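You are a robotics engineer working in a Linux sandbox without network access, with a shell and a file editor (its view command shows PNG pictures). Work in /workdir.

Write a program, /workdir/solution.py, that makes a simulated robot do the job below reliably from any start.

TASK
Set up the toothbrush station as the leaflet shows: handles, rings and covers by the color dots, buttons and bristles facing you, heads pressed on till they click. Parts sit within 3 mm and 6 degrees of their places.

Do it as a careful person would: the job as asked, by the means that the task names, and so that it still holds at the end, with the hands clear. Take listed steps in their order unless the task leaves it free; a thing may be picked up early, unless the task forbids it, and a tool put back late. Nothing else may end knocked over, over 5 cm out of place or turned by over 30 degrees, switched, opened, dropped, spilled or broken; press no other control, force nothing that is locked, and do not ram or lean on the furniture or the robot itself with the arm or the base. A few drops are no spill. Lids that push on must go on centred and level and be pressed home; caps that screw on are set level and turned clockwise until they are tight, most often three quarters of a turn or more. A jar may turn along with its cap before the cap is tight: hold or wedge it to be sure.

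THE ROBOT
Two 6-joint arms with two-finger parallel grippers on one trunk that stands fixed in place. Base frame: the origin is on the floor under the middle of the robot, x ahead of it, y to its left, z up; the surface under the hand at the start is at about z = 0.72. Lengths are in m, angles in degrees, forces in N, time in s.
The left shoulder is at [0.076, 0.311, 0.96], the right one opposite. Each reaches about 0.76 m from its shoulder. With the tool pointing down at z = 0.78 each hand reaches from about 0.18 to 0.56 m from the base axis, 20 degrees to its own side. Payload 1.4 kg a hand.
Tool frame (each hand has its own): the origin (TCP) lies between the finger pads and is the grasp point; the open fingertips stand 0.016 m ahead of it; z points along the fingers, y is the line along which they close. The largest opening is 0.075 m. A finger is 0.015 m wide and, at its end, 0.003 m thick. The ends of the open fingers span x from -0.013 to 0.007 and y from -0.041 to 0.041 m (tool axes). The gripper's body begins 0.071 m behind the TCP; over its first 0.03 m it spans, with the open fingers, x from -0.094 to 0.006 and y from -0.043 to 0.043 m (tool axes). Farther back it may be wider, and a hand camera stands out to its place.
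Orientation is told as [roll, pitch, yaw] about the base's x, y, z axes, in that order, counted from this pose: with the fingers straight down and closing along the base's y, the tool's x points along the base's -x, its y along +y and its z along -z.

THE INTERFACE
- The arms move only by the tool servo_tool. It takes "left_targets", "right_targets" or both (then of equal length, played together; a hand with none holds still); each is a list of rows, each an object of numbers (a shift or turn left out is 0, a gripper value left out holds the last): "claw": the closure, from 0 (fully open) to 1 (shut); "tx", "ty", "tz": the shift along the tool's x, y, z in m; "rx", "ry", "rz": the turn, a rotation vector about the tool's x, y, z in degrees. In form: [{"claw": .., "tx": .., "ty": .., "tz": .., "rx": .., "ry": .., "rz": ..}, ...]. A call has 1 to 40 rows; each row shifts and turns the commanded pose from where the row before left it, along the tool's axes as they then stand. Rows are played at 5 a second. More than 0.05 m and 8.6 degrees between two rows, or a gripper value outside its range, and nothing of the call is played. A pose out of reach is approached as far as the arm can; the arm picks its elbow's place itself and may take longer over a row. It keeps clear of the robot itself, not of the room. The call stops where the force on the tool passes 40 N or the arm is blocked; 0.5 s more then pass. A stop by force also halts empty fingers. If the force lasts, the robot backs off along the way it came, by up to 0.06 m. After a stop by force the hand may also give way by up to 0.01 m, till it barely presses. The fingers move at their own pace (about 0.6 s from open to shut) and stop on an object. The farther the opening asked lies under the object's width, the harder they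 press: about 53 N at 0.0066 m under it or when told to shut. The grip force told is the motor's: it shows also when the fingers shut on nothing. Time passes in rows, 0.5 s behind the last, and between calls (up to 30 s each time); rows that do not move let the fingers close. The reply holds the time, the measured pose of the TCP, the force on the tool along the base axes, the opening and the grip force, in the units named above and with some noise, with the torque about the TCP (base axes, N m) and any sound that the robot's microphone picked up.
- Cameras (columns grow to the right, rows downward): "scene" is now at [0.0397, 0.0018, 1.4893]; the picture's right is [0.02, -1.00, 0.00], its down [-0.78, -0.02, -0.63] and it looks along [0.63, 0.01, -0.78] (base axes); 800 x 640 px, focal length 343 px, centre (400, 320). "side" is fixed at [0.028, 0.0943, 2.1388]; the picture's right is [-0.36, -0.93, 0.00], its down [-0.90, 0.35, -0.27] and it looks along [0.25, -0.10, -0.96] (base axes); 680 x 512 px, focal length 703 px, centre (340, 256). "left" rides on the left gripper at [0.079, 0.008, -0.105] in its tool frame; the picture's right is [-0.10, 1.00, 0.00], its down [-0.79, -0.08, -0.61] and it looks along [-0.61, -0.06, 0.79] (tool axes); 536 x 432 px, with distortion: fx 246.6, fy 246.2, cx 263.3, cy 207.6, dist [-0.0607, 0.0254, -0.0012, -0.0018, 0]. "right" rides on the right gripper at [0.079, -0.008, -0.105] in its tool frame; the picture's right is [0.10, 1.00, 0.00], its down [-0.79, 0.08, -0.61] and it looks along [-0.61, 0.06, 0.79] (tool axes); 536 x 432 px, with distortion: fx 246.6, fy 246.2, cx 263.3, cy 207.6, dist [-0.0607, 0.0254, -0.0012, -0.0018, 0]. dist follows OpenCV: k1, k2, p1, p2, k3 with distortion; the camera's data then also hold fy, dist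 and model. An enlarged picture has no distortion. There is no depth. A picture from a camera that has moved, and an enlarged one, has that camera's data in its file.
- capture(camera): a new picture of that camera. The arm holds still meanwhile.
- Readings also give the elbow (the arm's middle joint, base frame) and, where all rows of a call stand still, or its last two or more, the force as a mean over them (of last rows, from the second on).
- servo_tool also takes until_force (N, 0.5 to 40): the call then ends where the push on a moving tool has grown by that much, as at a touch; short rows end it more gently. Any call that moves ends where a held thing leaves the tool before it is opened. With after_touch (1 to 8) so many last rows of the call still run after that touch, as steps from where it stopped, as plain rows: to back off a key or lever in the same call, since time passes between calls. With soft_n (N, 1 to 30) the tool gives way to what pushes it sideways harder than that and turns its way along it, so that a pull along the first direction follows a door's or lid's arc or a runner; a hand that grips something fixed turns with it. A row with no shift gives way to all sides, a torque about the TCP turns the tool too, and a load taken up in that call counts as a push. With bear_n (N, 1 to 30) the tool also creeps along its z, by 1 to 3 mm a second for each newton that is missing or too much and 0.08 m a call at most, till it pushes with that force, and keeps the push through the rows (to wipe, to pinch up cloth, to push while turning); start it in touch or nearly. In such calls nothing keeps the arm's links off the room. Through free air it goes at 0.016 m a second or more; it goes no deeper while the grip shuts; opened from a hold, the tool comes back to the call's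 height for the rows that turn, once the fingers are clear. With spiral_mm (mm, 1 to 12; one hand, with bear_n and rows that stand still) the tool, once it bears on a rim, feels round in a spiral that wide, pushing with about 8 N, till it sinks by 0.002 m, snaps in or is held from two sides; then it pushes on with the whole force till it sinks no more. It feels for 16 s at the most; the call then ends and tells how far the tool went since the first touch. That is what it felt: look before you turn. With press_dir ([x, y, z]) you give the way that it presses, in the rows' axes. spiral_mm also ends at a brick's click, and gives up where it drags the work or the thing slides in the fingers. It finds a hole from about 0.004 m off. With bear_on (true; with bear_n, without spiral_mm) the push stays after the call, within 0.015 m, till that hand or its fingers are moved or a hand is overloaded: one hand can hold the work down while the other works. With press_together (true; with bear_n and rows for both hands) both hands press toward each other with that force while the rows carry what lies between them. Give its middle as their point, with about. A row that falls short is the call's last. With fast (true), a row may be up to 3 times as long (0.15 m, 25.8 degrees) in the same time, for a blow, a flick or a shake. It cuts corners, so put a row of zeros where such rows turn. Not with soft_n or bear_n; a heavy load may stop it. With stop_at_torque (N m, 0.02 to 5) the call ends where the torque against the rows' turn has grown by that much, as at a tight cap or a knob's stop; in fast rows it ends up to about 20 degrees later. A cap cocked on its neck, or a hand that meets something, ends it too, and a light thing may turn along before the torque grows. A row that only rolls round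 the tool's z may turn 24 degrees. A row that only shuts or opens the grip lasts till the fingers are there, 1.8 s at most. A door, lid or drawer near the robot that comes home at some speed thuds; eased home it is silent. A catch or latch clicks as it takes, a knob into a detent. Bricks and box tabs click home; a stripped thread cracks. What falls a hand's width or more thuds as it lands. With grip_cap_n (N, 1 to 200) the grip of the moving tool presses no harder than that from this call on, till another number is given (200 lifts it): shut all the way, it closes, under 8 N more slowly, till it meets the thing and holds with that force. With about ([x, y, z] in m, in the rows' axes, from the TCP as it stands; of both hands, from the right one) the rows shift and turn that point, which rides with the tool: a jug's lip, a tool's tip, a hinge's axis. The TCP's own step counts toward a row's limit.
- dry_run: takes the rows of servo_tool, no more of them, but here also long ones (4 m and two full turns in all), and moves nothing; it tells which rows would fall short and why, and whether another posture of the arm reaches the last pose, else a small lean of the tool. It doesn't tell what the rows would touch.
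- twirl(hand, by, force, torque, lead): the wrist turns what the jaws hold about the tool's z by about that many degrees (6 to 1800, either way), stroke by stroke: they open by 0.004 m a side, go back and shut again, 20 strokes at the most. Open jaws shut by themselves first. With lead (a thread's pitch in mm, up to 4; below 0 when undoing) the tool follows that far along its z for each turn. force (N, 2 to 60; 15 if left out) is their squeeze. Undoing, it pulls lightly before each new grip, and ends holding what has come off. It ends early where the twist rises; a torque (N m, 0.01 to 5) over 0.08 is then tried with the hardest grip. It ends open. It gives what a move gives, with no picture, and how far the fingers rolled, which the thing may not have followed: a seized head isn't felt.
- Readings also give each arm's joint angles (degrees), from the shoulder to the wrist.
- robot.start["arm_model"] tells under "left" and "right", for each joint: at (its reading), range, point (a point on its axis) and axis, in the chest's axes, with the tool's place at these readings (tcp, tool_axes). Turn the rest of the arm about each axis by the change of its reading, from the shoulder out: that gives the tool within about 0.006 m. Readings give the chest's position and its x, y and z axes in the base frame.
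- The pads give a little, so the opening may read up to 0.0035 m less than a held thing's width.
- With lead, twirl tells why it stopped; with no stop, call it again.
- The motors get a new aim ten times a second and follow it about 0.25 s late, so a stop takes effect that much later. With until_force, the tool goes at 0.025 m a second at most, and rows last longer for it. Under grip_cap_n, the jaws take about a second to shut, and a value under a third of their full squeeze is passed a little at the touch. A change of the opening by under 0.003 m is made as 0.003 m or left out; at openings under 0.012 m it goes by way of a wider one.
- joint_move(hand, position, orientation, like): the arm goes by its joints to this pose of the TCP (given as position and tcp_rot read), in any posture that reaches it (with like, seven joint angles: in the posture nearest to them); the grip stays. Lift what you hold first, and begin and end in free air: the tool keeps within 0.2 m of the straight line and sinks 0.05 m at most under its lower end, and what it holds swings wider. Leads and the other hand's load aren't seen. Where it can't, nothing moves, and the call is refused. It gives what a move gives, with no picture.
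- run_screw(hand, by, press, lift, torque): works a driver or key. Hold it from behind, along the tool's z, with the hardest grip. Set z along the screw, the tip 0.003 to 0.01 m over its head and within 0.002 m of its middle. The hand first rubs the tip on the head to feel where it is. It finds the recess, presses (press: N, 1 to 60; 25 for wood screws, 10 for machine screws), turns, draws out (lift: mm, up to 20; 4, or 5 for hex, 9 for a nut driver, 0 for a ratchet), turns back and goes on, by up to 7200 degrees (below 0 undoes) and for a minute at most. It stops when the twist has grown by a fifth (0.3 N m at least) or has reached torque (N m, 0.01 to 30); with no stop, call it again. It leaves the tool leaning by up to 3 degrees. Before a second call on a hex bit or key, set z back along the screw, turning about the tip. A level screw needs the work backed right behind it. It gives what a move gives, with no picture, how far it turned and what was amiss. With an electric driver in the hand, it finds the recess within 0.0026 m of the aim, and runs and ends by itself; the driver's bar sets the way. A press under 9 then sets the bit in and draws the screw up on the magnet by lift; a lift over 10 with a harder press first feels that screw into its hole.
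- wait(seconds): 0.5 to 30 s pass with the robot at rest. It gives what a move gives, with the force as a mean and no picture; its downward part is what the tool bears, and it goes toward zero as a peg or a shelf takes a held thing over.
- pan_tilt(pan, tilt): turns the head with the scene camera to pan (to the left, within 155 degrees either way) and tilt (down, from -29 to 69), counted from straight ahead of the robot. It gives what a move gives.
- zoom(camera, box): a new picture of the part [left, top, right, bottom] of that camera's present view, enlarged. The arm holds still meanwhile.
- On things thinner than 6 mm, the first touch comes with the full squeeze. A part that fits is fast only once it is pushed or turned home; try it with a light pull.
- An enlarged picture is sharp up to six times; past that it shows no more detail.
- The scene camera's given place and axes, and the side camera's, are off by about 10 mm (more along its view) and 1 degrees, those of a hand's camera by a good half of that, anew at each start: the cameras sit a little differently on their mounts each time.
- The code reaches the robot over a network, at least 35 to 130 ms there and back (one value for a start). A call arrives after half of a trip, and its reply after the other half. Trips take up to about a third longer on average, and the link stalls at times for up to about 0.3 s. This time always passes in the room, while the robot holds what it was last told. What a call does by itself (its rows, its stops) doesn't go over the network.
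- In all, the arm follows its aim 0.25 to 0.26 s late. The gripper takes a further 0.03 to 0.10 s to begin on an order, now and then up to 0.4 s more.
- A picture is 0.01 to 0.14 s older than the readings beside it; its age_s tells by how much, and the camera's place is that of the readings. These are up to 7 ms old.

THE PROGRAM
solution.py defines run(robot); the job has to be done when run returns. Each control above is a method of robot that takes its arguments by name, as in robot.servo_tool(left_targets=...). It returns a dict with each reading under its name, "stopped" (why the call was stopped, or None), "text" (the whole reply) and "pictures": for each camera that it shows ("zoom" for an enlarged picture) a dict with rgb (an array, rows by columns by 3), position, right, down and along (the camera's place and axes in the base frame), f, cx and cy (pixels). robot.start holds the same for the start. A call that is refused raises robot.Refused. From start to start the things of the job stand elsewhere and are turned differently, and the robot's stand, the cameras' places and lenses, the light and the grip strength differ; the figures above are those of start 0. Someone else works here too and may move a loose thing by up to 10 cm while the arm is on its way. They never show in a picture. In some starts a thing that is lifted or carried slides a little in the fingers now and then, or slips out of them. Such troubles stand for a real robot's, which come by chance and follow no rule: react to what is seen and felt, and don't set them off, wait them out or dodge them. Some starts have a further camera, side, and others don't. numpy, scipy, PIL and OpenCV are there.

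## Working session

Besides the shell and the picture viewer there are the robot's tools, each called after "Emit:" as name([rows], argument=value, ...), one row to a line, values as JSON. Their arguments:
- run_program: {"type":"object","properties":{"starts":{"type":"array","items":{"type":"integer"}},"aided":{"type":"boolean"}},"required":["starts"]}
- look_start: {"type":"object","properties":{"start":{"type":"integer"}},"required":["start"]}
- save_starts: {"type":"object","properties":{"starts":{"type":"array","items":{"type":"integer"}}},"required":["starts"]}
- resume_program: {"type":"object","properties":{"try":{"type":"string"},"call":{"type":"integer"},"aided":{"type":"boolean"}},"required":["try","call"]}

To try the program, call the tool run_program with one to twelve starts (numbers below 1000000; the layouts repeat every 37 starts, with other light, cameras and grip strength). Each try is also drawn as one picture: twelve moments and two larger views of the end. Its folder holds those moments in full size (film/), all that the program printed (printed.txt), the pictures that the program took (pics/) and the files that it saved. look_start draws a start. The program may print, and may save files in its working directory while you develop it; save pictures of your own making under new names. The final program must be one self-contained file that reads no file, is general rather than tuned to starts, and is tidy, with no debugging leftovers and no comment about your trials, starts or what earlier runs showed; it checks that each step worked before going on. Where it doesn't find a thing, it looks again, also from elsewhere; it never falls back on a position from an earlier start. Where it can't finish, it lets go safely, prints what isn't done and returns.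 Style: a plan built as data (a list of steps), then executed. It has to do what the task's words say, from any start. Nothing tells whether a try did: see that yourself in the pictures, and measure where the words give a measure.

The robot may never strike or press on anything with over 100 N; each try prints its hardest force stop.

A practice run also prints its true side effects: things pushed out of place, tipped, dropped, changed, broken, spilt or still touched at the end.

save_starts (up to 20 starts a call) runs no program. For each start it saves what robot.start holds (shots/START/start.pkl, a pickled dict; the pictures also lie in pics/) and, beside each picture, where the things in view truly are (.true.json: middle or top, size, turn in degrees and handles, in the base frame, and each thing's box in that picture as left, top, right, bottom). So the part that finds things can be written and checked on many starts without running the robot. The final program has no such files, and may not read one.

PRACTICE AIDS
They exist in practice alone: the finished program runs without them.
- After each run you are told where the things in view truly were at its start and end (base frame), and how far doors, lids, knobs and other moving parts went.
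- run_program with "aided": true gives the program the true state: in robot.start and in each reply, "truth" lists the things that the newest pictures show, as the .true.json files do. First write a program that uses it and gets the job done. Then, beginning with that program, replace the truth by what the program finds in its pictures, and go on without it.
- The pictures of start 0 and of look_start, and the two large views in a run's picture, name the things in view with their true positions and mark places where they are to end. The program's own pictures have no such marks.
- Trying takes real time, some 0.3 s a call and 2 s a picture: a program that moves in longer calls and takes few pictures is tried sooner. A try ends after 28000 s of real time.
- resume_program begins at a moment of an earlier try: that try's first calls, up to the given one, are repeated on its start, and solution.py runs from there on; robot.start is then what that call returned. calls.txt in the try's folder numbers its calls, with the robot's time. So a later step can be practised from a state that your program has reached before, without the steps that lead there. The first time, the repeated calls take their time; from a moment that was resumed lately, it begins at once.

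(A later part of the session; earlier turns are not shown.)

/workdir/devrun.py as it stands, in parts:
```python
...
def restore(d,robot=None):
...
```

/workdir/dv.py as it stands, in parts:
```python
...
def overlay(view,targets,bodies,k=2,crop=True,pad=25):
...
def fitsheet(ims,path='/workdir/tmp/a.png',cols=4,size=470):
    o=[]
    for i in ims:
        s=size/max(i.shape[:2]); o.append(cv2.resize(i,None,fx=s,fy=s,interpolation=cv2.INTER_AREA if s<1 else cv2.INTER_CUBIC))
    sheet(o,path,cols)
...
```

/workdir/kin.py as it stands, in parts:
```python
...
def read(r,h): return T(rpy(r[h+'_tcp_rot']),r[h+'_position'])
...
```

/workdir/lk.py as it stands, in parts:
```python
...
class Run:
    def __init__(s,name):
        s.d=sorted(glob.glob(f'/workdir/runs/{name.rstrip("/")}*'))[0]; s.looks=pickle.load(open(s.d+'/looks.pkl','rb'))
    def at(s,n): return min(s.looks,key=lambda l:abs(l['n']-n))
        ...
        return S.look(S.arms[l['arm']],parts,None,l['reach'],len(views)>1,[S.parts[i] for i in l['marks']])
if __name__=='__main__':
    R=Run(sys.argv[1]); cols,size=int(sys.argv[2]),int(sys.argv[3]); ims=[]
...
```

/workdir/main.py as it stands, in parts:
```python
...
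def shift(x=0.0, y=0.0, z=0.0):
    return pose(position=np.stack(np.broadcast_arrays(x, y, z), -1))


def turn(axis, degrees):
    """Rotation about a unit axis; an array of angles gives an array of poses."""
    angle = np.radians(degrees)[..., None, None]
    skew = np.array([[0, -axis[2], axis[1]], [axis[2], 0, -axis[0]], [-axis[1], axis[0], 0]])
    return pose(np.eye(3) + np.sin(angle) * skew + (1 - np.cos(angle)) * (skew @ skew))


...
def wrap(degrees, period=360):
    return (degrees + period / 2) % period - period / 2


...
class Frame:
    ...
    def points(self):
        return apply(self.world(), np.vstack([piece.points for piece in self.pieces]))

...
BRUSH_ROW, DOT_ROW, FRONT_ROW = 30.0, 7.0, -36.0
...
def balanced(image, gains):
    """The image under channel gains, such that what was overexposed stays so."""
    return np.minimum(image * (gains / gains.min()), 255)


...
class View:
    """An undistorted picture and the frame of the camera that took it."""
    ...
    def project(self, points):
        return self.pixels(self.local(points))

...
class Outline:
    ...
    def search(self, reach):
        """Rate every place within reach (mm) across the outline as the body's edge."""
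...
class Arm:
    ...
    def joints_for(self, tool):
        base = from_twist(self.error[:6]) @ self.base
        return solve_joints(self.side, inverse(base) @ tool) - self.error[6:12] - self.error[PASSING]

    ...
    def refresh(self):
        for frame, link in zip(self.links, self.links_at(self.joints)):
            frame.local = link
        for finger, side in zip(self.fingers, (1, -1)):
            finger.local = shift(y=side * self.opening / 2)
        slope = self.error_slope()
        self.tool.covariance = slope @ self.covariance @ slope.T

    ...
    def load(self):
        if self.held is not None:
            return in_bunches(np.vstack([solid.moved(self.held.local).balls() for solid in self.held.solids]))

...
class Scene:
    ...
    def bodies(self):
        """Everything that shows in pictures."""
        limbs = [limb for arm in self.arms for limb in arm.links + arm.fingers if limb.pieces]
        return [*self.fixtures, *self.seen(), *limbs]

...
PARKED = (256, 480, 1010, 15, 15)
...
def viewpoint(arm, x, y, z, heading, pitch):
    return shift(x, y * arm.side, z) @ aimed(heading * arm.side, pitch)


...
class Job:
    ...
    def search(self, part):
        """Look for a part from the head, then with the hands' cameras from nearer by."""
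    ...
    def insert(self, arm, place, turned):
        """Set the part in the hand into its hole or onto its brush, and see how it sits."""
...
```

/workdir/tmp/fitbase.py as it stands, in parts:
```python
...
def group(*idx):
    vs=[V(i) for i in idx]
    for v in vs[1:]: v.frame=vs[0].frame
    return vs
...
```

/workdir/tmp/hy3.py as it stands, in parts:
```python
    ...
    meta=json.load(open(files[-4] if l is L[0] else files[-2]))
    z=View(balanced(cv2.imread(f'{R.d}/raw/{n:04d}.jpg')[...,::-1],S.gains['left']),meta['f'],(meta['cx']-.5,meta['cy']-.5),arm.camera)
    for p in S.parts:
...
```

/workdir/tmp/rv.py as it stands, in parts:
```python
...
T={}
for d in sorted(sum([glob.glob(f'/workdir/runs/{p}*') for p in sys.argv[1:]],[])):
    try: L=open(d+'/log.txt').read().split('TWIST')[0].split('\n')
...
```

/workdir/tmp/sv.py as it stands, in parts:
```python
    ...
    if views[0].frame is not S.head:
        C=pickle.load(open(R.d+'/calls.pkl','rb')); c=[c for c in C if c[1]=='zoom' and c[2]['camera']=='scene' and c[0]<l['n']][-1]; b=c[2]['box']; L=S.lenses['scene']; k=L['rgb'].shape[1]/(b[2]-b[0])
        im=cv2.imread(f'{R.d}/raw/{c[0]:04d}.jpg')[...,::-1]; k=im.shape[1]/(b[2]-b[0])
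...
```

```bash
cd /workdir && for d in runs/018* runs/019* runs/024* runs/026*; do [ -f $d/log.txt ] && echo "${d:5} $(grep -m1 FINAL $d/log.txt | grep -o 'tube z[0-9]* y[-0-9]*') | $(grep 'GRASP tube' $d/log.txt | tail -1 | grep -o 'pitch.*open') | $(grep -A1 'placed tube' $d/log.txt | tail -2 | tr '\n' ' ' | sed 's/  */ /g; s/truth small toothpaste tube//; s/[0-9]*s placed tube//') | $(grep 'review tube' $d/log.txt | tail -1 | awk '{print $1}') $(grep -c FINAL $d/log.txt)"; done
```

```text
018_start1 tube z789 y176 | pitch 10 side -90 z 53 open | 1040  [-0.5 -0.2 0.1 -0.1 -0.1 0.2]  [0.27, 0.075, 0.789] 86.0 0  | 1128 1
018_start10 tube z781 y80 |  |  |  1
018_start2 tube z789 y184 | pitch 10 side -90 z 61 open |  767  [-0.6 -0.0 -0.0 -0.2 -0.0 -0.1]  [0.32, 0.075, 0.789] 94.0 0  | 902 1
018_start3 tube z789 y5 | pitch 20 side -90 z 52 open |  763  [-0.9 -0.0 0.1 -0.2 0.6 1.7]  [0.32, 0.075, 0.789] -85.0 0  | 833 1
018_start4 tube z789 y13 | pitch 30 side 180 z 59 open | 1062  [ 0.7 0.3 -1.3 -0.9 -0.9 -179.7]  [0.371, 0.076, 0.789] -77.0 0  | 1159 1
018_start5 tube z737 y-4 | pitch 70 side -0 z 13 open | 1061  [0.0 0.0 0.0 0.0 0.0 -7.5] 1061 1389s TROUBLE the tube doesn't show in its place  |  1
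018_start6 tube z789 y-3 | pitch 30 side 180 z 51 open |  742  [-0.1 -0.3 1.0 -3.3 -0.1 177.2]  [0.371, 0.125, 0.789] -93.0 0  | 833 1
018_start7 tube z789 y-7 | pitch 20 side -90 z 52 open |  859  [-1.1 -0.0 0.1 -1.7 0.3 -179.2]  [0.32, 0.025, 0.789] -97.0 0  | 955 1
019_start10  |  |  |  0
019_start11 tube z789 y-5 | pitch 65 side 90 z 56 open |  864  [-0.4 0.2 -0.1 0.3 0.6 178.7]  [0.321, 0.025, 0.789] -95.0 0  | 960 1
019_start37 tube z789 y0 | pitch 30 side 180 z 51 open |  834  [ 0.7 0.0 0.7 2.4 -0.3 -180.0]  [0.371, 0.075, 0.789] -90.0 0  | 922 1
019_start38 tube z789 y176 | pitch 10 side -90 z 61 open |  962  [-0.3 -0.4 -0.0 0.2 -0.2 1.1]  [0.271, 0.074, 0.789] 86.0 0  | 1048 1
019_start44  |  |  |  0
019_start5  |  |  |  0
019_start8 tube z781 y38 |  |  |  1
019_start9 tube z789 y181 | pitch 30 side -0 z 51 open |  861  [0.1 0.5 0.8 -0.0 -1.8 0.5]  [0.371, 0.126, 0.789] 91.0 0  | 955 1
024_start10 tube z789 y-1 | pitch 65 side -90 z 56 open | 1016  [0.5 -0.4 -0.1 -0.4 0.2 -2.9]  [0.271, 0.025, 0.789] -91.0 0  | 1101 1
024_start12 tube z789 y0 | pitch 30 side 180 z 59 open |  845  [-0.1 0.2 0.3 1.5 -0.1 -179.6]  [0.321, 0.225, 0.789] -90.0 0  | 937 1
024_start13 tube z789 y182 | pitch 30 side -0 z 51 open |  925  [0.9 0.1 0.9 -0.1 -1.9 1.1]  [0.422, 0.025, 0.789] 92.0 0  | 1017 1
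024_start14 tube z789 y-1 | pitch 30 side 180 z 51 open |  945  [0.1 0.5 0.0 -1.3 -0.1 178.8]  [0.371, 0.225, 0.789] -91.0 0  | 1043 1
024_start5 tube z789 y-1 | pitch 40 side -90 z 58 open |  895  [0.1 0.1 -0.1 0.3 -0.2 -0.4]  [0.321, 0.125, 0.789] -91.0 0  | 993 3
024_start8 tube z789 y0 | pitch 30 side -0 z 51 open |  909  [-0.2 -0.5 1.3 0.1 -2.2 0.6]  [0.371, 0.074, 0.789] -90.0 0  | 999 3
026_start15 tube z789 y181 | pitch 55 side -90 z 49 open | 1017  [0.1 -0.3 -0.0 -0.5 0.1 0.2]  [0.271, 0.075, 0.789] 91.0 0  | 1141 1
026_start16 tube z789 y2 | pitch 65 side -90 z 56 open | 1085  [-0.2 -0.2 -0.1 -0.5 0.0 -0.4]  [0.271, 0.025, 0.789] -88.0 0  | 1181 1
026_start17 tube z789 y-2 | pitch 30 side 90 z 51 open |  878  [-0.1 0.2 0.0 0.0 0.3 1.8]  [0.321, 0.075, 0.789] -92.0 0  | 976 1
026_start18 tube z789 y184 | pitch 20 side -90 z 60 open | 1159  [-0.3 -0.3 0.0 -0.8 0.3 -1.8]  [0.371, 0.075, 0.789] 94.0 0  | 1265 1
026_start19 tube z789 y182 | pitch 30 side 180 z 51 open | 1098  [ 0.5 0.1 0.8 2.7 -0.3 -178.3]  [0.372, 0.075, 0.789] 92.0 0  | 1194 1
026_start50 tube z789 y1 | pitch 40 side 180 z 50 open | 1205  [ 1.9 -0.5 -0.3 3.5 0.0 -179.7]  [0.422, 0.024, 0.789] -89.0 0  | 1347 1
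```

```bash
cd /workdir && cat > tmp/ty.py <<'EOF'
import sys,re,os; sys.path.insert(0,'/workdir')
from lk import *
import main as m
m.note=lambda *a:0
CASES=[]
for d in sorted(sum([glob.glob(f'/workdir/runs/{p}*') for p in ('018','019','024','026','027','028')],[])):
    try: t=open(d+'/log.txt').read().split('TWIST')[0]
    except OSError: continue
    F=re.search(r'tube z789 y(-?\d+)',t); r=re.findall(r'(\d+) +\d+s review tube',t); p=re.findall(r'(\d+) +\d+s placed tube',t)
    if F and r: CASES.append((d,wrap(int(F.group(1)),180),int(r[-1]),int(p[-1])))
def head_view(R,S,n):
    c=[c for c in pickle.load(open(R.d+'/calls.pkl','rb')) if c[0]==n][0]; b=c[2]['box']; L=S.lenses['scene']
    im=cv2.imread(f'{R.d}/raw/{n:04d}.jpg')[...,::-1]; k=im.shape[1]/(b[2]-b[0])
    return View(balanced(im,S.gains['scene']),L['f']*k,((L['cx']-b[0])*k-.5,(L['cy']-b[1])*k-.5),S.head)
def case(c):
    d,y,nr,npl=c; R=Run(d.split('/')[-1]); R.d=d; R.looks=pickle.load(open(d+'/looks.pkl','rb'))
    st=sorted(glob.glob(d+'/states/*.pkl')); st=[s for s in st if int(s[-8:-4])<nr][-1]
    job=devrun.restore(pickle.load(open(st,'rb'))); S=job.scene
    for a in S.arms: a.joints=a.joints_for(S.base@viewpoint(a,*PARKED)); a.refresh()
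    return R,job,S,[p for p in S.parts if p.sort=='tube'][0],head_view(R,S,nr)
if __name__=='__main__':
    ims=[]
    for c in CASES:
        if c[0].split('/')[-1] in sys.argv[1:]:
            R,job,S,p,v=case(c); p.local=shift(FRONT_ROW,93,-22)@turn(Z,c[1])
            px=v.project(p.points()); l,t=(px.min(0)-25).astype(int).clip(0); r,b=(px.max(0)+25).astype(int)
            ims+=[np.clip(v.image[t:b,l:r],0,255).astype(np.uint8).copy(),overlay(v,[p],S.bodies(),crop=True,pad=25)]
            job,S,views=R.load(R.at(c[3])); ims.append(np.clip(views[0].image,0,255).astype(np.uint8))
            cv2.putText(ims[-3],'%d'%c[1],(4,24),0,.8,(255,0,0),2)
    fitsheet(ims,cols=6,size=330)
EOF
python tmp/ty.py 018_start4 018_start7 026_start18 019_start11
```

```text
(no output)
```

View /workdir/tmp/a.png

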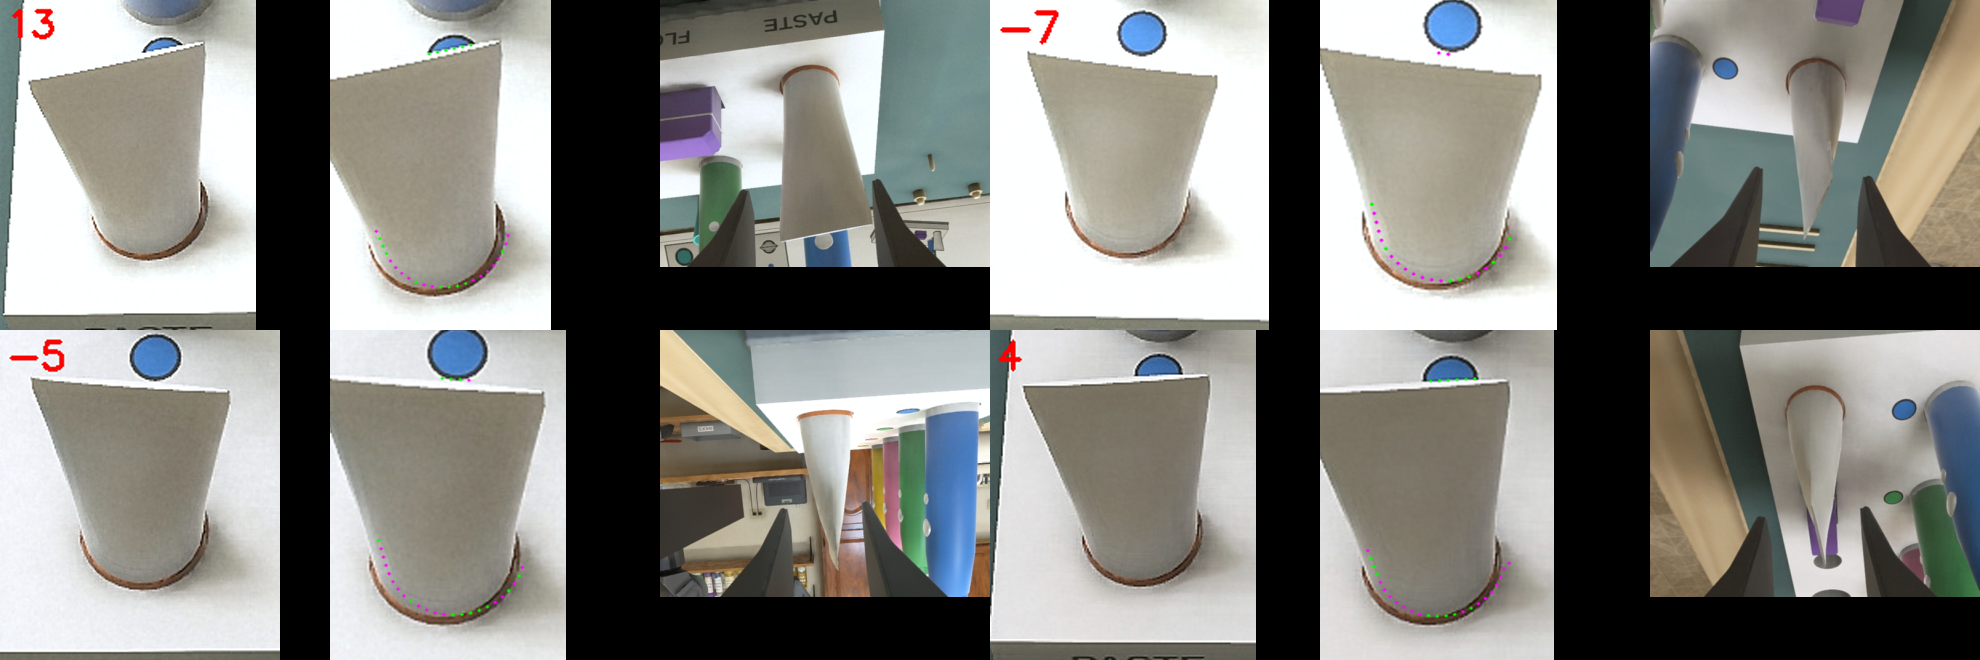

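```bash
cd /workdir && ls && wc -l src/*.py && cat tmp/ty.py
```

```text
__pycache__
build.py
cal0.py
dev.py
devrun.py
dv.py
ed.py
final.py
kin.py
lg.py
lk.py
main.py
pics
rec.py
rp.py
runs
shots
sm.py
solution.py
src
start0
tmp
tools.py
vis.py
   162 src/10_geometry.py
   106 src/20_pieces.py
    78 src/25_solids.py
   115 src/30_shapes.py
    91 src/32_kinds.py
    51 src/35_colour.py
   223 src/40_fitting.py
   100 src/45_seeking.py
   275 src/50_arm.py
    85 src/55_routes.py
   353 src/60_scene.py
   254 src/70_grasps.py
   458 src/80_job.py
   115 src/90_plan.py
  2466 total
import sys,re,os; sys.path.insert(0,'/workdir')
from lk import *
import main as m
m.note=lambda *a:0
CASES=[]
for d in sorted(sum([glob.glob(f'/workdir/runs/{p}*') for p in ('018','019','024','026','027','028')],[])):
    try: t=open(d+'/log.txt').read().split('TWIST')[0]
    except OSError: continue
    F=re.search(r'tube z789 y(-?\d+)',t); r=re.findall(r'(\d+) +\d+s review tube',t); p=re.findall(r'(\d+) +\d+s placed tube',t)
    if F and r: CASES.append((d,wrap(int(F.group(1)),180),int(r[-1]),int(p[-1])))
def head_view(R,S,n):
    c=[c for c in pickle.load(open(R.d+'/calls.pkl','rb')) if c[0]==n][0]; b=c[2]['box']; L=S.lenses['scene']
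    im=cv2.imread(f'{R.d}/raw/{n:04d}.jpg')[...,::-1]; k=im.shape[1]/(b[2]-b[0])
    return View(balanced(im,S.gains['scene']),L['f']*k,((L['cx']-b[0])*k-.5,(L['cy']-b[1])*k-.5),S.head)
def case(c):
    d,y,nr,npl=c; R=Run(d.split('/')[-1]); R.d=d; R.looks=pickle.load(open(d+'/looks.pkl','rb'))
    st=sorted(glob.glob(d+'/states/*.pkl')); st=[s for s in st if int(s[-8:-4])<nr][-1]
    job=devrun.restore(pickle.load(open(st,'rb'))); S=job.scene
    for a in S.arms: a.joints=a.joints_for(S.base@viewpoint(a,*PARKED)); a.refresh()
    return R,job,S,[p for p in S.parts if p.sort=='tube'][0],head_view(R,S,nr)
if __name__=='__main__':
    ims=[]
    for c in CASES:
        if c[0].split('/')[-1] in sys.argv[1:]:
            R,job,S,p,v=case(c); p.local=shift(FRONT_ROW,93,-22)@turn(Z,c[1])
            px=v.project(p.points()); l,t=(px.min(0)-25).astype(int).clip(0); r,b=(px.max(0)+25).astype(int)
            ims+=[np.clip(v.image[t:b,l:r],0,255).astype(np.uint8).copy(),overlay(v,[p],S.bodies(),crop=True,pad=25)]
            job,S,views=R.load(R.at(c[3])); ims.append(np.clip(views[0].image,0,255).astype(np.uint8))
            cv2.putText(ims[-3],'%d'%c[1],(4,24),0,.8,(255,0,0),2)
    fitsheet(ims,cols=6,size=330)
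```

```bash
cd /workdir && cat src/40_fitting.py
```

```text
# ---------------------------------------------------------------- fitting outlines

class View:
    """An undistorted picture and the frame of the camera that took it."""

    def __init__(self, image, focal, centre, frame):
        self.image, self.focal, self.centre, self.frame = image, focal, np.asarray(centre), frame
        self.size = np.array(image.shape[1::-1])

    def local(self, points):
        return apply(inverse(self.frame.world()), points)

    def pixels(self, local):
        return self.focal * local[..., :2] / np.maximum(local[..., 2:], 1e-3) + self.centre

    def project(self, points):
        return self.pixels(self.local(points))

    def rays(self, pixels):
        flat = (np.asarray(pixels, float) - self.centre) / self.focal
        return unit(np.concatenate([flat, np.ones_like(flat[..., :1])], -1)) @ self.frame.world()[:3, :3].T

    def on_level(self, pixels, z):
        eye, rays = self.frame.world()[:3, 3], self.rays(pixels)
        return eye + rays * (z - eye[2]) / rays[..., 2:]

    def contains(self, pixels, border=0):
        return ((pixels >= border) & (pixels <= self.size - 1 - border)).all(-1)

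    def sample(self, pixels):
        return cv2.remap(self.image, pixels.astype(np.float32), None, cv2.INTER_CUBIC,
                         borderMode=cv2.BORDER_REPLICATE)

    def shade(self, local):
        """How deep points lie in the shadow between the fingers, if this is a hand's view."""
        away = norm(apply(self.frame.local, local) - (-15, 0, -40))
        return np.clip((70 - away) / 35, 0, 1) * (self.frame.parent is not None)


def first_hits(view, pixels, bodies):
    """Distance to, and colour of, the nearest modelled surface behind each pixel."""
    depth, colour = np.full(len(pixels), np.inf), np.full(len(pixels), -1)
    eye, rays = view.frame.world()[:3, 3], view.rays(pixels)
    for body in bodies:
        world = body.world()
        own_eye, own_rays = apply(inverse(world), eye), rays @ world[:3, :3]
        for piece in body.pieces:
            if piece.shows(own_eye):
                entry = piece.entry(own_eye, own_rays)
                colour[entry < depth] = COLOURS.index(piece.colour)
                depth = np.minimum(depth, entry)
    return depth, colour


class Outline:
    """Points on the visible outline of a body in a view, and the edges found near them."""

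    SPACING = 5.0
    STEP_ASIDE = 0.7
    SHEEN_DEPTH = 1.8

    def __init__(self, view, body, bodies):
        self.view, self.body = view, body
        to_view = inverse(view.frame.world()) @ body.world()
        eye = inverse(to_view)[:3, 3]
        found = [self.along(piece, eye) for piece in body.pieces if piece.edges and piece.shows(eye)]
        points, outward, inside, spacing = (np.concatenate(column) for column in zip(*found))
        local = apply(to_view, points)
        pixels = view.pixels(local)
        keep = np.flatnonzero((local[:, 2] > 15) & view.contains(pixels, 4))
        normals = unit((outward[keep] @ to_view[:3, :3].T)[:, :2])
        aside = normals * np.maximum(self.STEP_ASIDE * view.focal / local[keep, 2:], 1.7)
        depth, colour = first_hits(view, np.vstack([pixels[keep] - aside, pixels[keep] + aside]), bodies)
        depth, colour, distance = depth.reshape(2, -1), colour.reshape(2, -1), norm(local[keep])
        seen = (colour[0] == inside[keep]) & (colour[1] != inside[keep])
        seen &= (depth[0] > distance - 14) & (depth[1] > distance - 4)
        keep = keep[seen]
        self.points, self.pixels, self.normals = points[keep], pixels[keep], normals[seen]
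        self.inside, self.spacing = inside[keep], spacing[keep]
        self.scale, self.shade = view.focal / local[keep, 2], view.shade(local[keep])

    def along(self, piece, eye):
        start = piece.points[piece.rim(eye)]
        end = np.roll(start, -1, 0)
        a, b = unit(start - eye), unit(end - eye)
        arc = np.r_[0, np.cumsum(norm(b - a))]
        distance = norm(piece.centre - eye)
        step = max(self.SPACING / self.view.focal, 0.6 / distance, arc[-1] / 160)
        count = int(arc[-1] / step) + 4
        at = np.interp((np.arange(count) + 0.5) * arc[-1] / count, arc, np.arange(len(arc)))
        side, share = at.astype(int), (at % 1)[:, None]
        outward = unit(np.cross(a, b))[side]
        outward *= -np.sign(outward @ (piece.points.mean(0) - eye))[:, None]
        return (start[side] + share * (end - start)[side], outward,
                np.full(count, COLOURS.index(piece.colour)), np.full(count, arc[-1] / count * distance))

    def search(self, reach):
        """Rate every place within reach (mm) across the outline as the body's edge."""
        self.reach = max(2.5, reach * np.median(self.scale))
        step = max(0.5, self.reach / 14)
        lag = max(1, round(0.9 / step))
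        gap = max(lag, round(2.0 / step))
        depth = max(gap, round(self.SHEEN_DEPTH * np.median(self.scale) / step))
        count = int(self.reach / step) + 1
        across = np.arange(-count - depth, count + gap + 1) * step
        line = self.pixels[:, None] + across[:, None] * self.normals[:, None]
        tangent = (self.normals[:, ::-1] * (0.8, -0.8))[:, None]
        profile = (self.view.sample(line + tangent) + self.view.sample(line - tangent)) / 2
        middle = np.arange(depth, len(across) - gap)
        change = profile[:, middle + lag] - profile[:, middle - lag]
        contrast = norm(change)
        fitting = self.colour_fit(profile, middle - depth, middle - gap, middle + gap)
        before, peak, after = contrast[:, :-2], contrast[:, 1:-1], contrast[:, 2:]
        is_peak = (peak >= before) & (peak > after) & self.view.contains(line[:, middle[1:-1]], 2)
        nudge = 0.5 * (before - after) / np.minimum(before - 2 * peak + after, -1e-6)
        self.offsets = across[middle[1:-1]] + step * nudge * is_peak
        self.rating = is_peak * fitting[:, 1:-1] * peak ** 2 / (peak ** 2 + 18.0 ** 2) * (peak / 60) ** 0.2
        self.polarity = np.tanh(change[:, 1:-1].sum(-1) / (peak + 1))

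    def colour_fit(self, profile, deep, inner, outer):
        """How well the colours on both sides speak for an edge of the body.

        Glossy sides fade to grey at the outline; there it is enough that the colour changes the right way.
        """
        kinds, shade = self.inside[:, None], self.shade[:, None]
        member, unlike = membership(profile, kinds, shade), unlikeness(profile, kinds)
        plain = (0.1 + member[:, inner]) * (1.1 - 0.7 * member[:, outer]) / 1.21
        trend = np.clip((unlike[:, outer] - unlike[:, inner]) / 0.08, 0, 1)
        return np.maximum(plain, trend * (0.15 + 0.55 * membership(profile[:, deep], kinds, shade, 1.0)))

    def best_shift(self):
        """How far across itself the outline moves under the best shift in the picture."""
        steps = np.linspace(-self.reach, self.reach, 29)
        near = np.exp(-0.5 * ((self.offsets[:, None] - steps[:, None]) / (self.reach / 12)) ** 2)
        rated = (near * self.rating[:, None]).max(-1)
        shifts = np.stack(np.meshgrid(steps, steps), -1).reshape(-1, 2)
        shifts = shifts[norm(shifts) <= self.reach]
        moved = shifts @ self.normals.T
        index = np.rint((moved + self.reach) / (steps[1] - steps[0])).astype(int)
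        total = rated[np.arange(len(rated)), index].sum(1) * (1 - 0.15 * norm(shifts) / self.reach)
        return moved[np.argmax(total)]

    def linearise(self, free):
        """How far the outline has moved across itself, and its derivatives by the frames."""
        world = apply(self.body.world(), self.points)
        local = self.view.local(world)
        moved = np.sum((self.view.pixels(local) - self.pixels) * self.normals, 1)
        slope = np.c_[self.normals, -np.sum(self.normals * local[:, :2], 1) / local[:, 2]]
        slope = (slope * self.view.focal / local[:, 2:]) @ self.view.frame.world()[:3, :3].T
        jacobian = np.zeros((len(world), 6 * len(free) + 1))
        for index, frame in enumerate(free):
            sign = (frame in self.body.chain()) - (frame in self.view.frame.chain())
            if sign:
                at = frame.world()
                own = sign * slope @ at[:3, :3]
                lever = np.radians(np.cross(apply(inverse(at), world), own))
                jacobian[:, 6 * index:6 * index + 6] = np.c_[own, lever]
        return moved, jacobian

    def choose(self, expected, width):
        """The likeliest edge near the expected offsets: its offset, rating and polarity."""
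        score = self.rating * np.exp(-0.5 * ((self.offsets - expected[:, None]) / width) ** 2)
        pick = np.arange(len(score)), score.argmax(1)
        return self.offsets[pick], self.rating[pick], self.polarity[pick]

    def noise(self):
        return np.hypot(0.3, 0.1 * self.scale)


def fit(views, targets, free, bodies, reach=4.0):
    """Move the free frames, as far as their doubt allows, till the targets' outlines lie on edges.

    Returns for each target the share of its visible outline that does, and that outline's length.
    """
    start = [frame.local.copy() for frame in free]
    prior = np.zeros((6 * len(free) + 1,) * 2)
    prior[-1, -1] = 1 / 0.3 ** 2
    for index, frame in enumerate(free):
        part = slice(6 * index, 6 * index + 6)
        prior[part, part] = np.linalg.inv(frame.covariance + 1e-6 * np.eye(6))
    state, information, first = np.zeros(len(prior)), prior, True
    while True:
        outlines = [Outline(view, body, bodies) for view in views for body in targets]
        outlines = [outline for outline in outlines if len(outline.points) >= 4]
        for outline in outlines:
            outline.search(reach)
        for narrowing in (0.35, 0.25, 0.18, 0.14):
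            information, pull = prior.copy(), -prior @ state
            for outline in outlines:
                moved, jacobian = outline.linearise(free)
                expected = outline.best_shift() if first and reach > 2 else moved
                width = np.maximum(outline.reach * narrowing, 2 * outline.noise())
                offset, rating, polarity = outline.choose(expected, width[:, None])
                jacobian[:, -1] = polarity
                weight = rating / (1 + (2 * (offset - expected) / width) ** 2) ** 2
                weight *= np.minimum(1, outline.spacing / 4) / outline.noise() ** 2
                information += jacobian.T @ (jacobian * weight[:, None])
                pull += jacobian.T @ (weight * (offset - moved - polarity * state[-1]))
            state += np.linalg.solve(information, pull)
            for index, frame in enumerate(free):
                frame.local = start[index] @ from_twist(state[6 * index:6 * index + 6])
            first = False
        if reach <= 1.0:
            break
        reach = max(1.0, reach / 2.5)
    covariance = np.linalg.inv(information)
    for index, frame in enumerate(free):
        frame.covariance = covariance[6 * index:6 * index + 6, 6 * index:6 * index + 6]
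    return {body: support([outline for outline in outlines if outline.body is body]) for body in targets}


def support(outlines, tolerance=0.35):
    """The share of the outlines that lies within the tolerance (mm) of an edge, and their length."""
    good, length = 0.0, 1e-6
    for outline in outlines:
        moved, _ = outline.linearise([])
        slack = np.maximum(1.0, tolerance * outline.scale)
        offset, rating, _ = outline.choose(moved, slack[:, None])
        good += outline.spacing @ ((abs(offset - moved) < slack) * np.minimum(1, rating / 0.3))
        length += outline.spacing.sum()
    return good / length, length
```

```bash
cd /workdir && cat src/35_colour.py src/30_shapes.py src/32_kinds.py
```

```text
# ---------------------------------------------------------------- colours

# Hue, its half width, and the ranges of saturation and brightness under neutral light.
PALETTE = {
    "blue": (212, 13, 0.37, 2, 25, 999), "green": (125, 26, 0.27, 2, 25, 999),
    "pink": (341, 16, 0.22, 0.55, 25, 999), "yellow": (50, 9, 0.52, 2, 25, 999),
    "purple": (279, 38, 0.20, 2, 25, 999), "red": (5, 10, 0.51, 2, 25, 999),
    "teal": (169, 17, 0.37, 2, 20, 999), "orange": (25, 10, 0.53, 2, 25, 999),
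    "white": (0, 999, -1, 0.155, 68, 999), "steel": (0, 999, -1, 0.17, 35, 999),
    "bristle": (204, 17, 0.04, 0.58, 40, 999), "sand": (43, 10, 0.33, 0.54, 40, 999),
    "dark": (0, 999, -1, 0.24, -99, 92), "hole": (0, 999, -1, 2, -99, 135),
    "dot": (0, 999, 0.2, 2, 40, 999), "mat": (172, 24, 0.11, 0.33, 25, 175),
    "wood": (36, 11, 0.18, 0.47, 60, 999), "paper": (0, 999, -1, 0.2, 100, 999),
}
COLOURS = list(PALETTE)
BRUSH_COLOURS = COLOURS[:4]
COLOUR_TABLE = np.array(list(PALETTE.values()), np.float32)
MAT_TINT = np.array([0.87, 1.08, 1.05])


def balanced(image, gains):
    """The image under channel gains, such that what was overexposed stays so."""
    return np.minimum(image * (gains / gains.min()), 255)


def membership(colours, kinds, shade=0.0, sheen=0.0):
    """How well RGB values (rows, columns, 3) fit the palette entries of their rows or cells.

    Glare shifts the hue of colours, and light from the wooden table warms neutral ones.
    In full shade, they may be as dark as they like; with sheen, they may be paler and further off.
    """
    hue, saturation, value = np.moveaxis(cv2.cvtColor(np.maximum(colours, 1), cv2.COLOR_RGB2HSV), -1, 0)
    middle, width, pale, vivid, dim, bright = np.moveaxis(COLOUR_TABLE[kinds], -1, 0)
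    glare = np.clip((value - 246) / 8, 0, 1)
    warmth = (width > 180) * np.clip(2 - abs(wrap(hue - 32)) / 20, 0, 1)
    saturation = saturation * (1 - 0.45 * warmth) * value / (value + 12 * shade)
    dim = dim - shade * (dim + 15).clip(0)
    margins = [(width + 15 * glare + 20 * sheen - abs(wrap(hue - middle))) / 7,
               (saturation - pale * (1 - 0.4 * sheen) + 0.08 * glare) / 0.08,
               (vivid + 0.1 * sheen - saturation) / 0.08, (value - dim) / 30, (bright - value) / 40]
    return np.clip(0.5 + np.min(margins, 0), 0, 1)


def unlikeness(colours, kinds):
    """How far RGB values lie from their palette entries in the plane of hue and saturation."""
    hue, saturation, value = np.moveaxis(cv2.cvtColor(np.maximum(colours, 1), cv2.COLOR_RGB2HSV), -1, 0)
    middle, width, pale, *_ = np.moveaxis(COLOUR_TABLE[kinds], -1, 0)
    typical = (width < 180) * (pale + 0.25) * np.exp(1j * np.radians(middle))
    return abs(saturation * value / (value + 10) * np.exp(1j * np.radians(hue)) - typical)


MAT_Z, TABLE_Z, HOLE_DEPTH = -30.0, -42.0, 22.0
BRUSH_ROW, DOT_ROW, FRONT_ROW = 30.0, 7.0, -36.0
BRUSH_PLACES = (93.0, 31.0, -31.0, -93.0)
FRONT_PLACES = {"tube": 95.0, "floss": 30.0, "timer": -34.0, "cup": -93.0}
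FACING_ROBOT = turn(Y, -90)


def station_pieces():
    pieces = [block("white", (-65, 65), (-130, 130), (-0.1, 0)),
              block("hole", (-64, 64), (-129, 129), (MAT_Z, -1), edges=False)]
    for y in BRUSH_PLACES:
        pieces += [disc("hole", 13.5, shift(BRUSH_ROW, y)), disc("dot", 6, shift(DOT_ROW, y))]
    for kind, radius in (("tube", 14.5), ("timer", 10.5), ("cup", 17.5)):
        pieces.append(disc("hole", radius, shift(FRONT_ROW, FRONT_PLACES[kind])))
    slot = corners((-8.75, 8.75), (-20.75, 20.75), (0,))
    return pieces + [mark("hole", slot, shift(FRONT_ROW, FRONT_PLACES["floss"]))]


def handle_pieces(colour):
    return [lathe(colour, (0, 11.9), (1.1, 13), (2, 13)),
            lathe("white", (2, 13), (26, 13)),
            lathe(colour, (26, 13), (98.5, 13), (120.7, 10.6), (122, 9.8)),
            lathe("white", (122, 4.2), (128, 4.2), (128.5, 3.7), facets=24),
            lathe("steel", (128.5, 2), (145.5, 2), (146.8, 0.8), facets=16),
            disc("white", 5, shift(-13.55, 0, 84) @ FACING_ROBOT),
            disc("white", 3, shift(-13.55, 0, 68) @ FACING_ROBOT)]


def ring_pieces(colour):
    return [lathe(colour, (0, 9.6), (0.4, 10), (5.6, 10), (6, 9.6)),
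            disc("hole", 5.3, shift(z=6)), disc("hole", 5.3, turn(X, 180))]


def rounded_block(xs, ys, zs, radius):
    inner = corners(*[(low + radius, high - radius) for low, high in (xs, ys, zs)])
    outward = unit(corners((-1, 0, 1), (-1, 0, 1), (-1, 0, 1)))
    points = (inner[:, None] + radius * outward).reshape(-1, 3)
    return points[ConvexHull(points).vertices]


def head_pieces(_):
    return [lathe("white", (0, 6.6), (0.7, 7.25), (12.2, 7.25), (20, 6)),
            lathe("white", (20, 6), (47, 3.55)),
            Piece("white", rounded_block((-1, 4.65), (-5.55, 5.55), (44, 66), 2.2)),
            block("bristle", (-7.8, -1), (-3.9, 3.9), (48.2, 63.9))]


def cover_pieces(colour):
    return [lathe(colour, (0, 12.5), (28, 12.5), (31, 10.5)), disc("hole", 9.9, turn(X, 180))]


def tube_pieces(_):
    waist, crimp = circle(1, 62) * (8.4, 17, 1), corners((-0.4, 0.4), (-20.6, 20.6), (99.5,))
    return [lathe("orange", (0, 13.2), (0.8, 14), (24, 14)),
            Piece("white", np.vstack([circle(13.5, 24), waist])), Piece("white", np.vstack([waist, crimp]))]


def floss_pieces(_):
    section = (-7.85, 7.85), (-19.7, 19.7)
    lid = np.vstack([corners(*section, (37.6, 45)), corners((-7.6, 7.6), (-16.4, 16.4), (49.8,))])
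    return [block("purple", *section, (0, 36.6)), block("white", *section, (36.6, 37.6)), Piece("purple", lid)]


def timer_pieces(_):
    return [lathe("red", (0, 9.1), (0.9, 10), (8, 10)), lathe("red", (62, 10), (69.1, 10), (70, 9.1)),
            lathe("sand", (8, 6), (24, 6), (35, 0.8), facets=16)]


def cup_pieces(_):
    return [lathe("teal", (0, 16.5), (0.5, 17), (24, 17)), lathe("teal", (24, 17), (48, 20.1)),
            disc("hole", 18.55, shift(z=48))]


# Cross-sections of a finger: z, front x, back x, inner y and outer y, counted from the pad.
FINGER = np.array([[15.6, 5, -5, 0, 2.2], [15.2, 6.1, -7.7, 0, 2.76], [-10.5, 5.8, -27.4, 0.47, 7.57],
                   [-30, 6.3, -46.7, 2.1, 14.9], [-45, 6.4, -67, 2.8, 21], [-54, 6.4, -94, 3, 24],
                   [-70, 6.4, -94, 3, 24]])
WIDEST = 75.0


def finger_pieces(side):
    cuts = [corners((front, back), (side * inner, side * outer), (z,)) for z, front, back, inner, outer in FINGER]
    return [Piece("dark", np.vstack(cuts[:3])), Piece("dark", np.vstack(cuts[2:4])),
            Piece("dark", np.vstack(cuts[3:5]), edges=False), Piece("dark", np.vstack(cuts[4:]), edges=False)]


def finger_balls(side):
    rows, z = [], 14.7
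    while z > -68:
        front, back, inner, outer = (np.interp(-z, -FINGER[:, 0], column) for column in FINGER[:, 1:].T)
        radius, y = (outer - inner) / 2, side * (outer + inner) / 2
        rows.append(ball_row((front - radius, y, z), (back + radius, y, z), radius * 1.1, max(4, radius * 1.1)))
        z -= max(3.5, radius * 1.1)
    return np.vstack(rows)


def link_pieces():
    """Rough hulls of the links and the gripper's body, which hide things from the cameras."""
    def hull(*spans):
        return block("dark", *spans, edges=False)
    return [[], [hull((-42, 42), (-48, 48), (-40, 305))], [hull((-102, 30), (-42, 42), (-30, 280))],
            [hull((-96, 48), (-42, 42), (-36, 110))], [hull((-48, 48), (-36, 36), (-36, 50))], [],
            [hull((-95, 7), (-46, 46), (-100, -62)), hull((-95, -12), (-32, 32), (-170, -100)),
             hull((-14, 72), (-12, 12), (-130, -116)), hull((72, 106), (-22, 22), (-135, -108))]]


def link_balls(side):
    """Balls around the forearm, the wrist, and the gripper's body with its camera, by link."""
    body = [ball_row((x, -35, -79.5), (x, 35, -79.5), 10.5, 12) for x in np.linspace(-86, -2, 8)]
    body += [ball_row((-44, 0, -108), (-44, 0, -165), 31, 15), ball_row((-77, -7, -101), (-77, 7, -101), 18),
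             ball_row((-14, 5 * side, -122), (72, 5 * side, -122), 7), [[86, 7 * side, -116, 19]]]
    wrist = [ball_row((0, 0, 0), (0, 0, 74), 50), ball_row((-45, 0, 68), (-72, 0, 68), 42, 15)]
    return {2: ball_row((-60, 0, 40), (-60, 0, 245), 44), 3: np.vstack(wrist), 6: np.vstack(body)}


# ---------------------------------------------------------------- the parts

@dataclass(frozen=True)
class Kind:
    """What is known of a kind of part.  Its origin is the middle of its lower end."""

    pieces: object
    solids: tuple
    period: float                       # turn about its axis that changes nothing; 0 if round
    holds: tuple                        # heights at which the pads take it, best first
    squeeze: float
    seat: float = -HOLE_DEPTH           # height of its origin over the station's top or a handle's foot
    gate: float = HOLE_DEPTH            # how far over its seat it has to be lined up
    play: float = 0.6                   # how well it has to be lined up there
    flats: float = 15.0                 # angle between the directions that the fingers may close along
    bites: tuple = (10, 7, 5)           # how far the fingertips may reach past the hold
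    pitch: float = 25.0                 # best lean of the fingers from its axis
    weight: float = 0.1
    give: float = 0.0                   # share by which that squeeze flattens it
    stand: Solid = None                 # the rails or the peg that it is laid out on
    peg: float = 0.0                    # how high that holds it over the mat
    rests: tuple = ("upright", "lying", "leaning")

    @property
    def height(self):
        return max(solid.at[2, 3] + solid.half[2] for solid in self.solids)

    @property
    def hover(self):
        """How far over its seat it is clear of what takes it."""
        return max(self.gate, (SHAFT_TOP - self.seat) * (self.seat > 0)) + 14


SHOULDER_TOP, COLLAR_TOP, SHAFT_TOP = 122.0, 128.5, 146.8
BUTTONS = (58, 95)
ANY_REST = (*Kind.rests, "upside down")
BRUSH_ORDER = ("handle", "ring", "head", "cover")
FRONT_ORDER = ("floss", "tube", "cup", "timer")
KINDS = {
    "handle": Kind(handle_pieces, (rod(13, 0, SHOULDER_TOP), rod(4.5, SHOULDER_TOP, SHAFT_TOP)), 360,
                   (68, 76, 60, 52, 44, 108), 40, pitch=55, weight=0.8, stand=box((10, 85), (-26, 26), (0, 4), slack=7)),
    "tube": Kind(tube_pieces, (rod(14, 0, 40), box((-11, 11), (-18, 18), (40, 66), 8), box((-7, 7), (-20.6, 20.6), (66, 99.5))),
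                 180, (48, 56, 36, 12), 13, flats=90, pitch=35, weight=0.3, give=0.078),
    "cup": Kind(cup_pieces, (rod(20.1, 0, 48),), 0, (41, 33, 12), 10, play=0.5, rests=ANY_REST),
    "floss": Kind(floss_pieces, (box((-7.9, 7.9), (-19.7, 19.7), (0, 49.8)),), 180, (41, 33, 22, 10), 20, play=0.45, flats=90),
    "timer": Kind(timer_pieces, (rod(10, 0, 70),), 0, (66, 56, 46, 35, 24, 14, 4), 18, rests=ANY_REST),
    "cover": Kind(cover_pieces, (rod(12.5, 0, 31),), 0, (19, 25, 12), 14, COLLAR_TOP + 38, 28, play=0.8, rests=ANY_REST),
    "head": Kind(head_pieces, (rod(8, 0, 66),), 360, (18,), 45, COLLAR_TOP, SHAFT_TOP - COLLAR_TOP,
                 pitch=5, stand=rod(3, 0, 15, slack=4)),
    "ring": Kind(ring_pieces, (rod(10, 0, 6),), 0, (3.5,), 14, SHOULDER_TOP, COLLAR_TOP - SHOULDER_TOP,
                 bites=(3.5, 2), pitch=20, stand=rod(5, 0, 14, slack=4), peg=8, rests=("upright", "leaning")),
}


class Part(Frame):
    """One thing to set up.  Its state is "unseen", "loose", "held" or "placed"."""

    def __init__(self, sort, colour=None):
        self.sort, self.colour, self.kind = sort, colour, KINDS[sort]
        super().__init__(pieces=self.kind.pieces(colour), solids=self.kind.solids)
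        self.state, self.touched, self.home = "unseen", False, None
        self.missed = []                # the hand's poses in the failed tries to take it
        self.reluctance = {1: 0, -1: 0}     # an added cost of setting it aside on the left and on the right

    def __str__(self):
        return f"the {self.colour} {self.sort}" if self.colour else f"the {self.sort}"

    def middle(self):
        return apply(self.world(), Z * self.kind.height / 2)

    def spin(self, degrees):
        """Turn the model about its axis; the doubt stays as it lies in the world."""
        both = np.kron(np.eye(2), turn(Z, degrees)[:3, :3])
        self.local, self.covariance = self.local @ turn(Z, degrees), both.T @ self.covariance @ both

    def flatten(self, across=(0, 0, 0)):
        """Shape the model as a grip along one of its own directions does; without one, as it is when free."""
        if self.kind.give:
            narrowing = np.eye(3) - self.kind.give * np.outer(across, across)
            self.pieces = [Piece(piece.colour, piece.points @ narrowing) for piece in self.kind.pieces(self.colour)]

    def lose(self):
        self.flatten()
        self.attach(None)
        self.state = "unseen"

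    def movable(self):
        """Whether it may be set aside: what still waits on its peg or rails had better stay there."""
        return self.state == "loose" and (self.touched or self.kind.stand is None)
```

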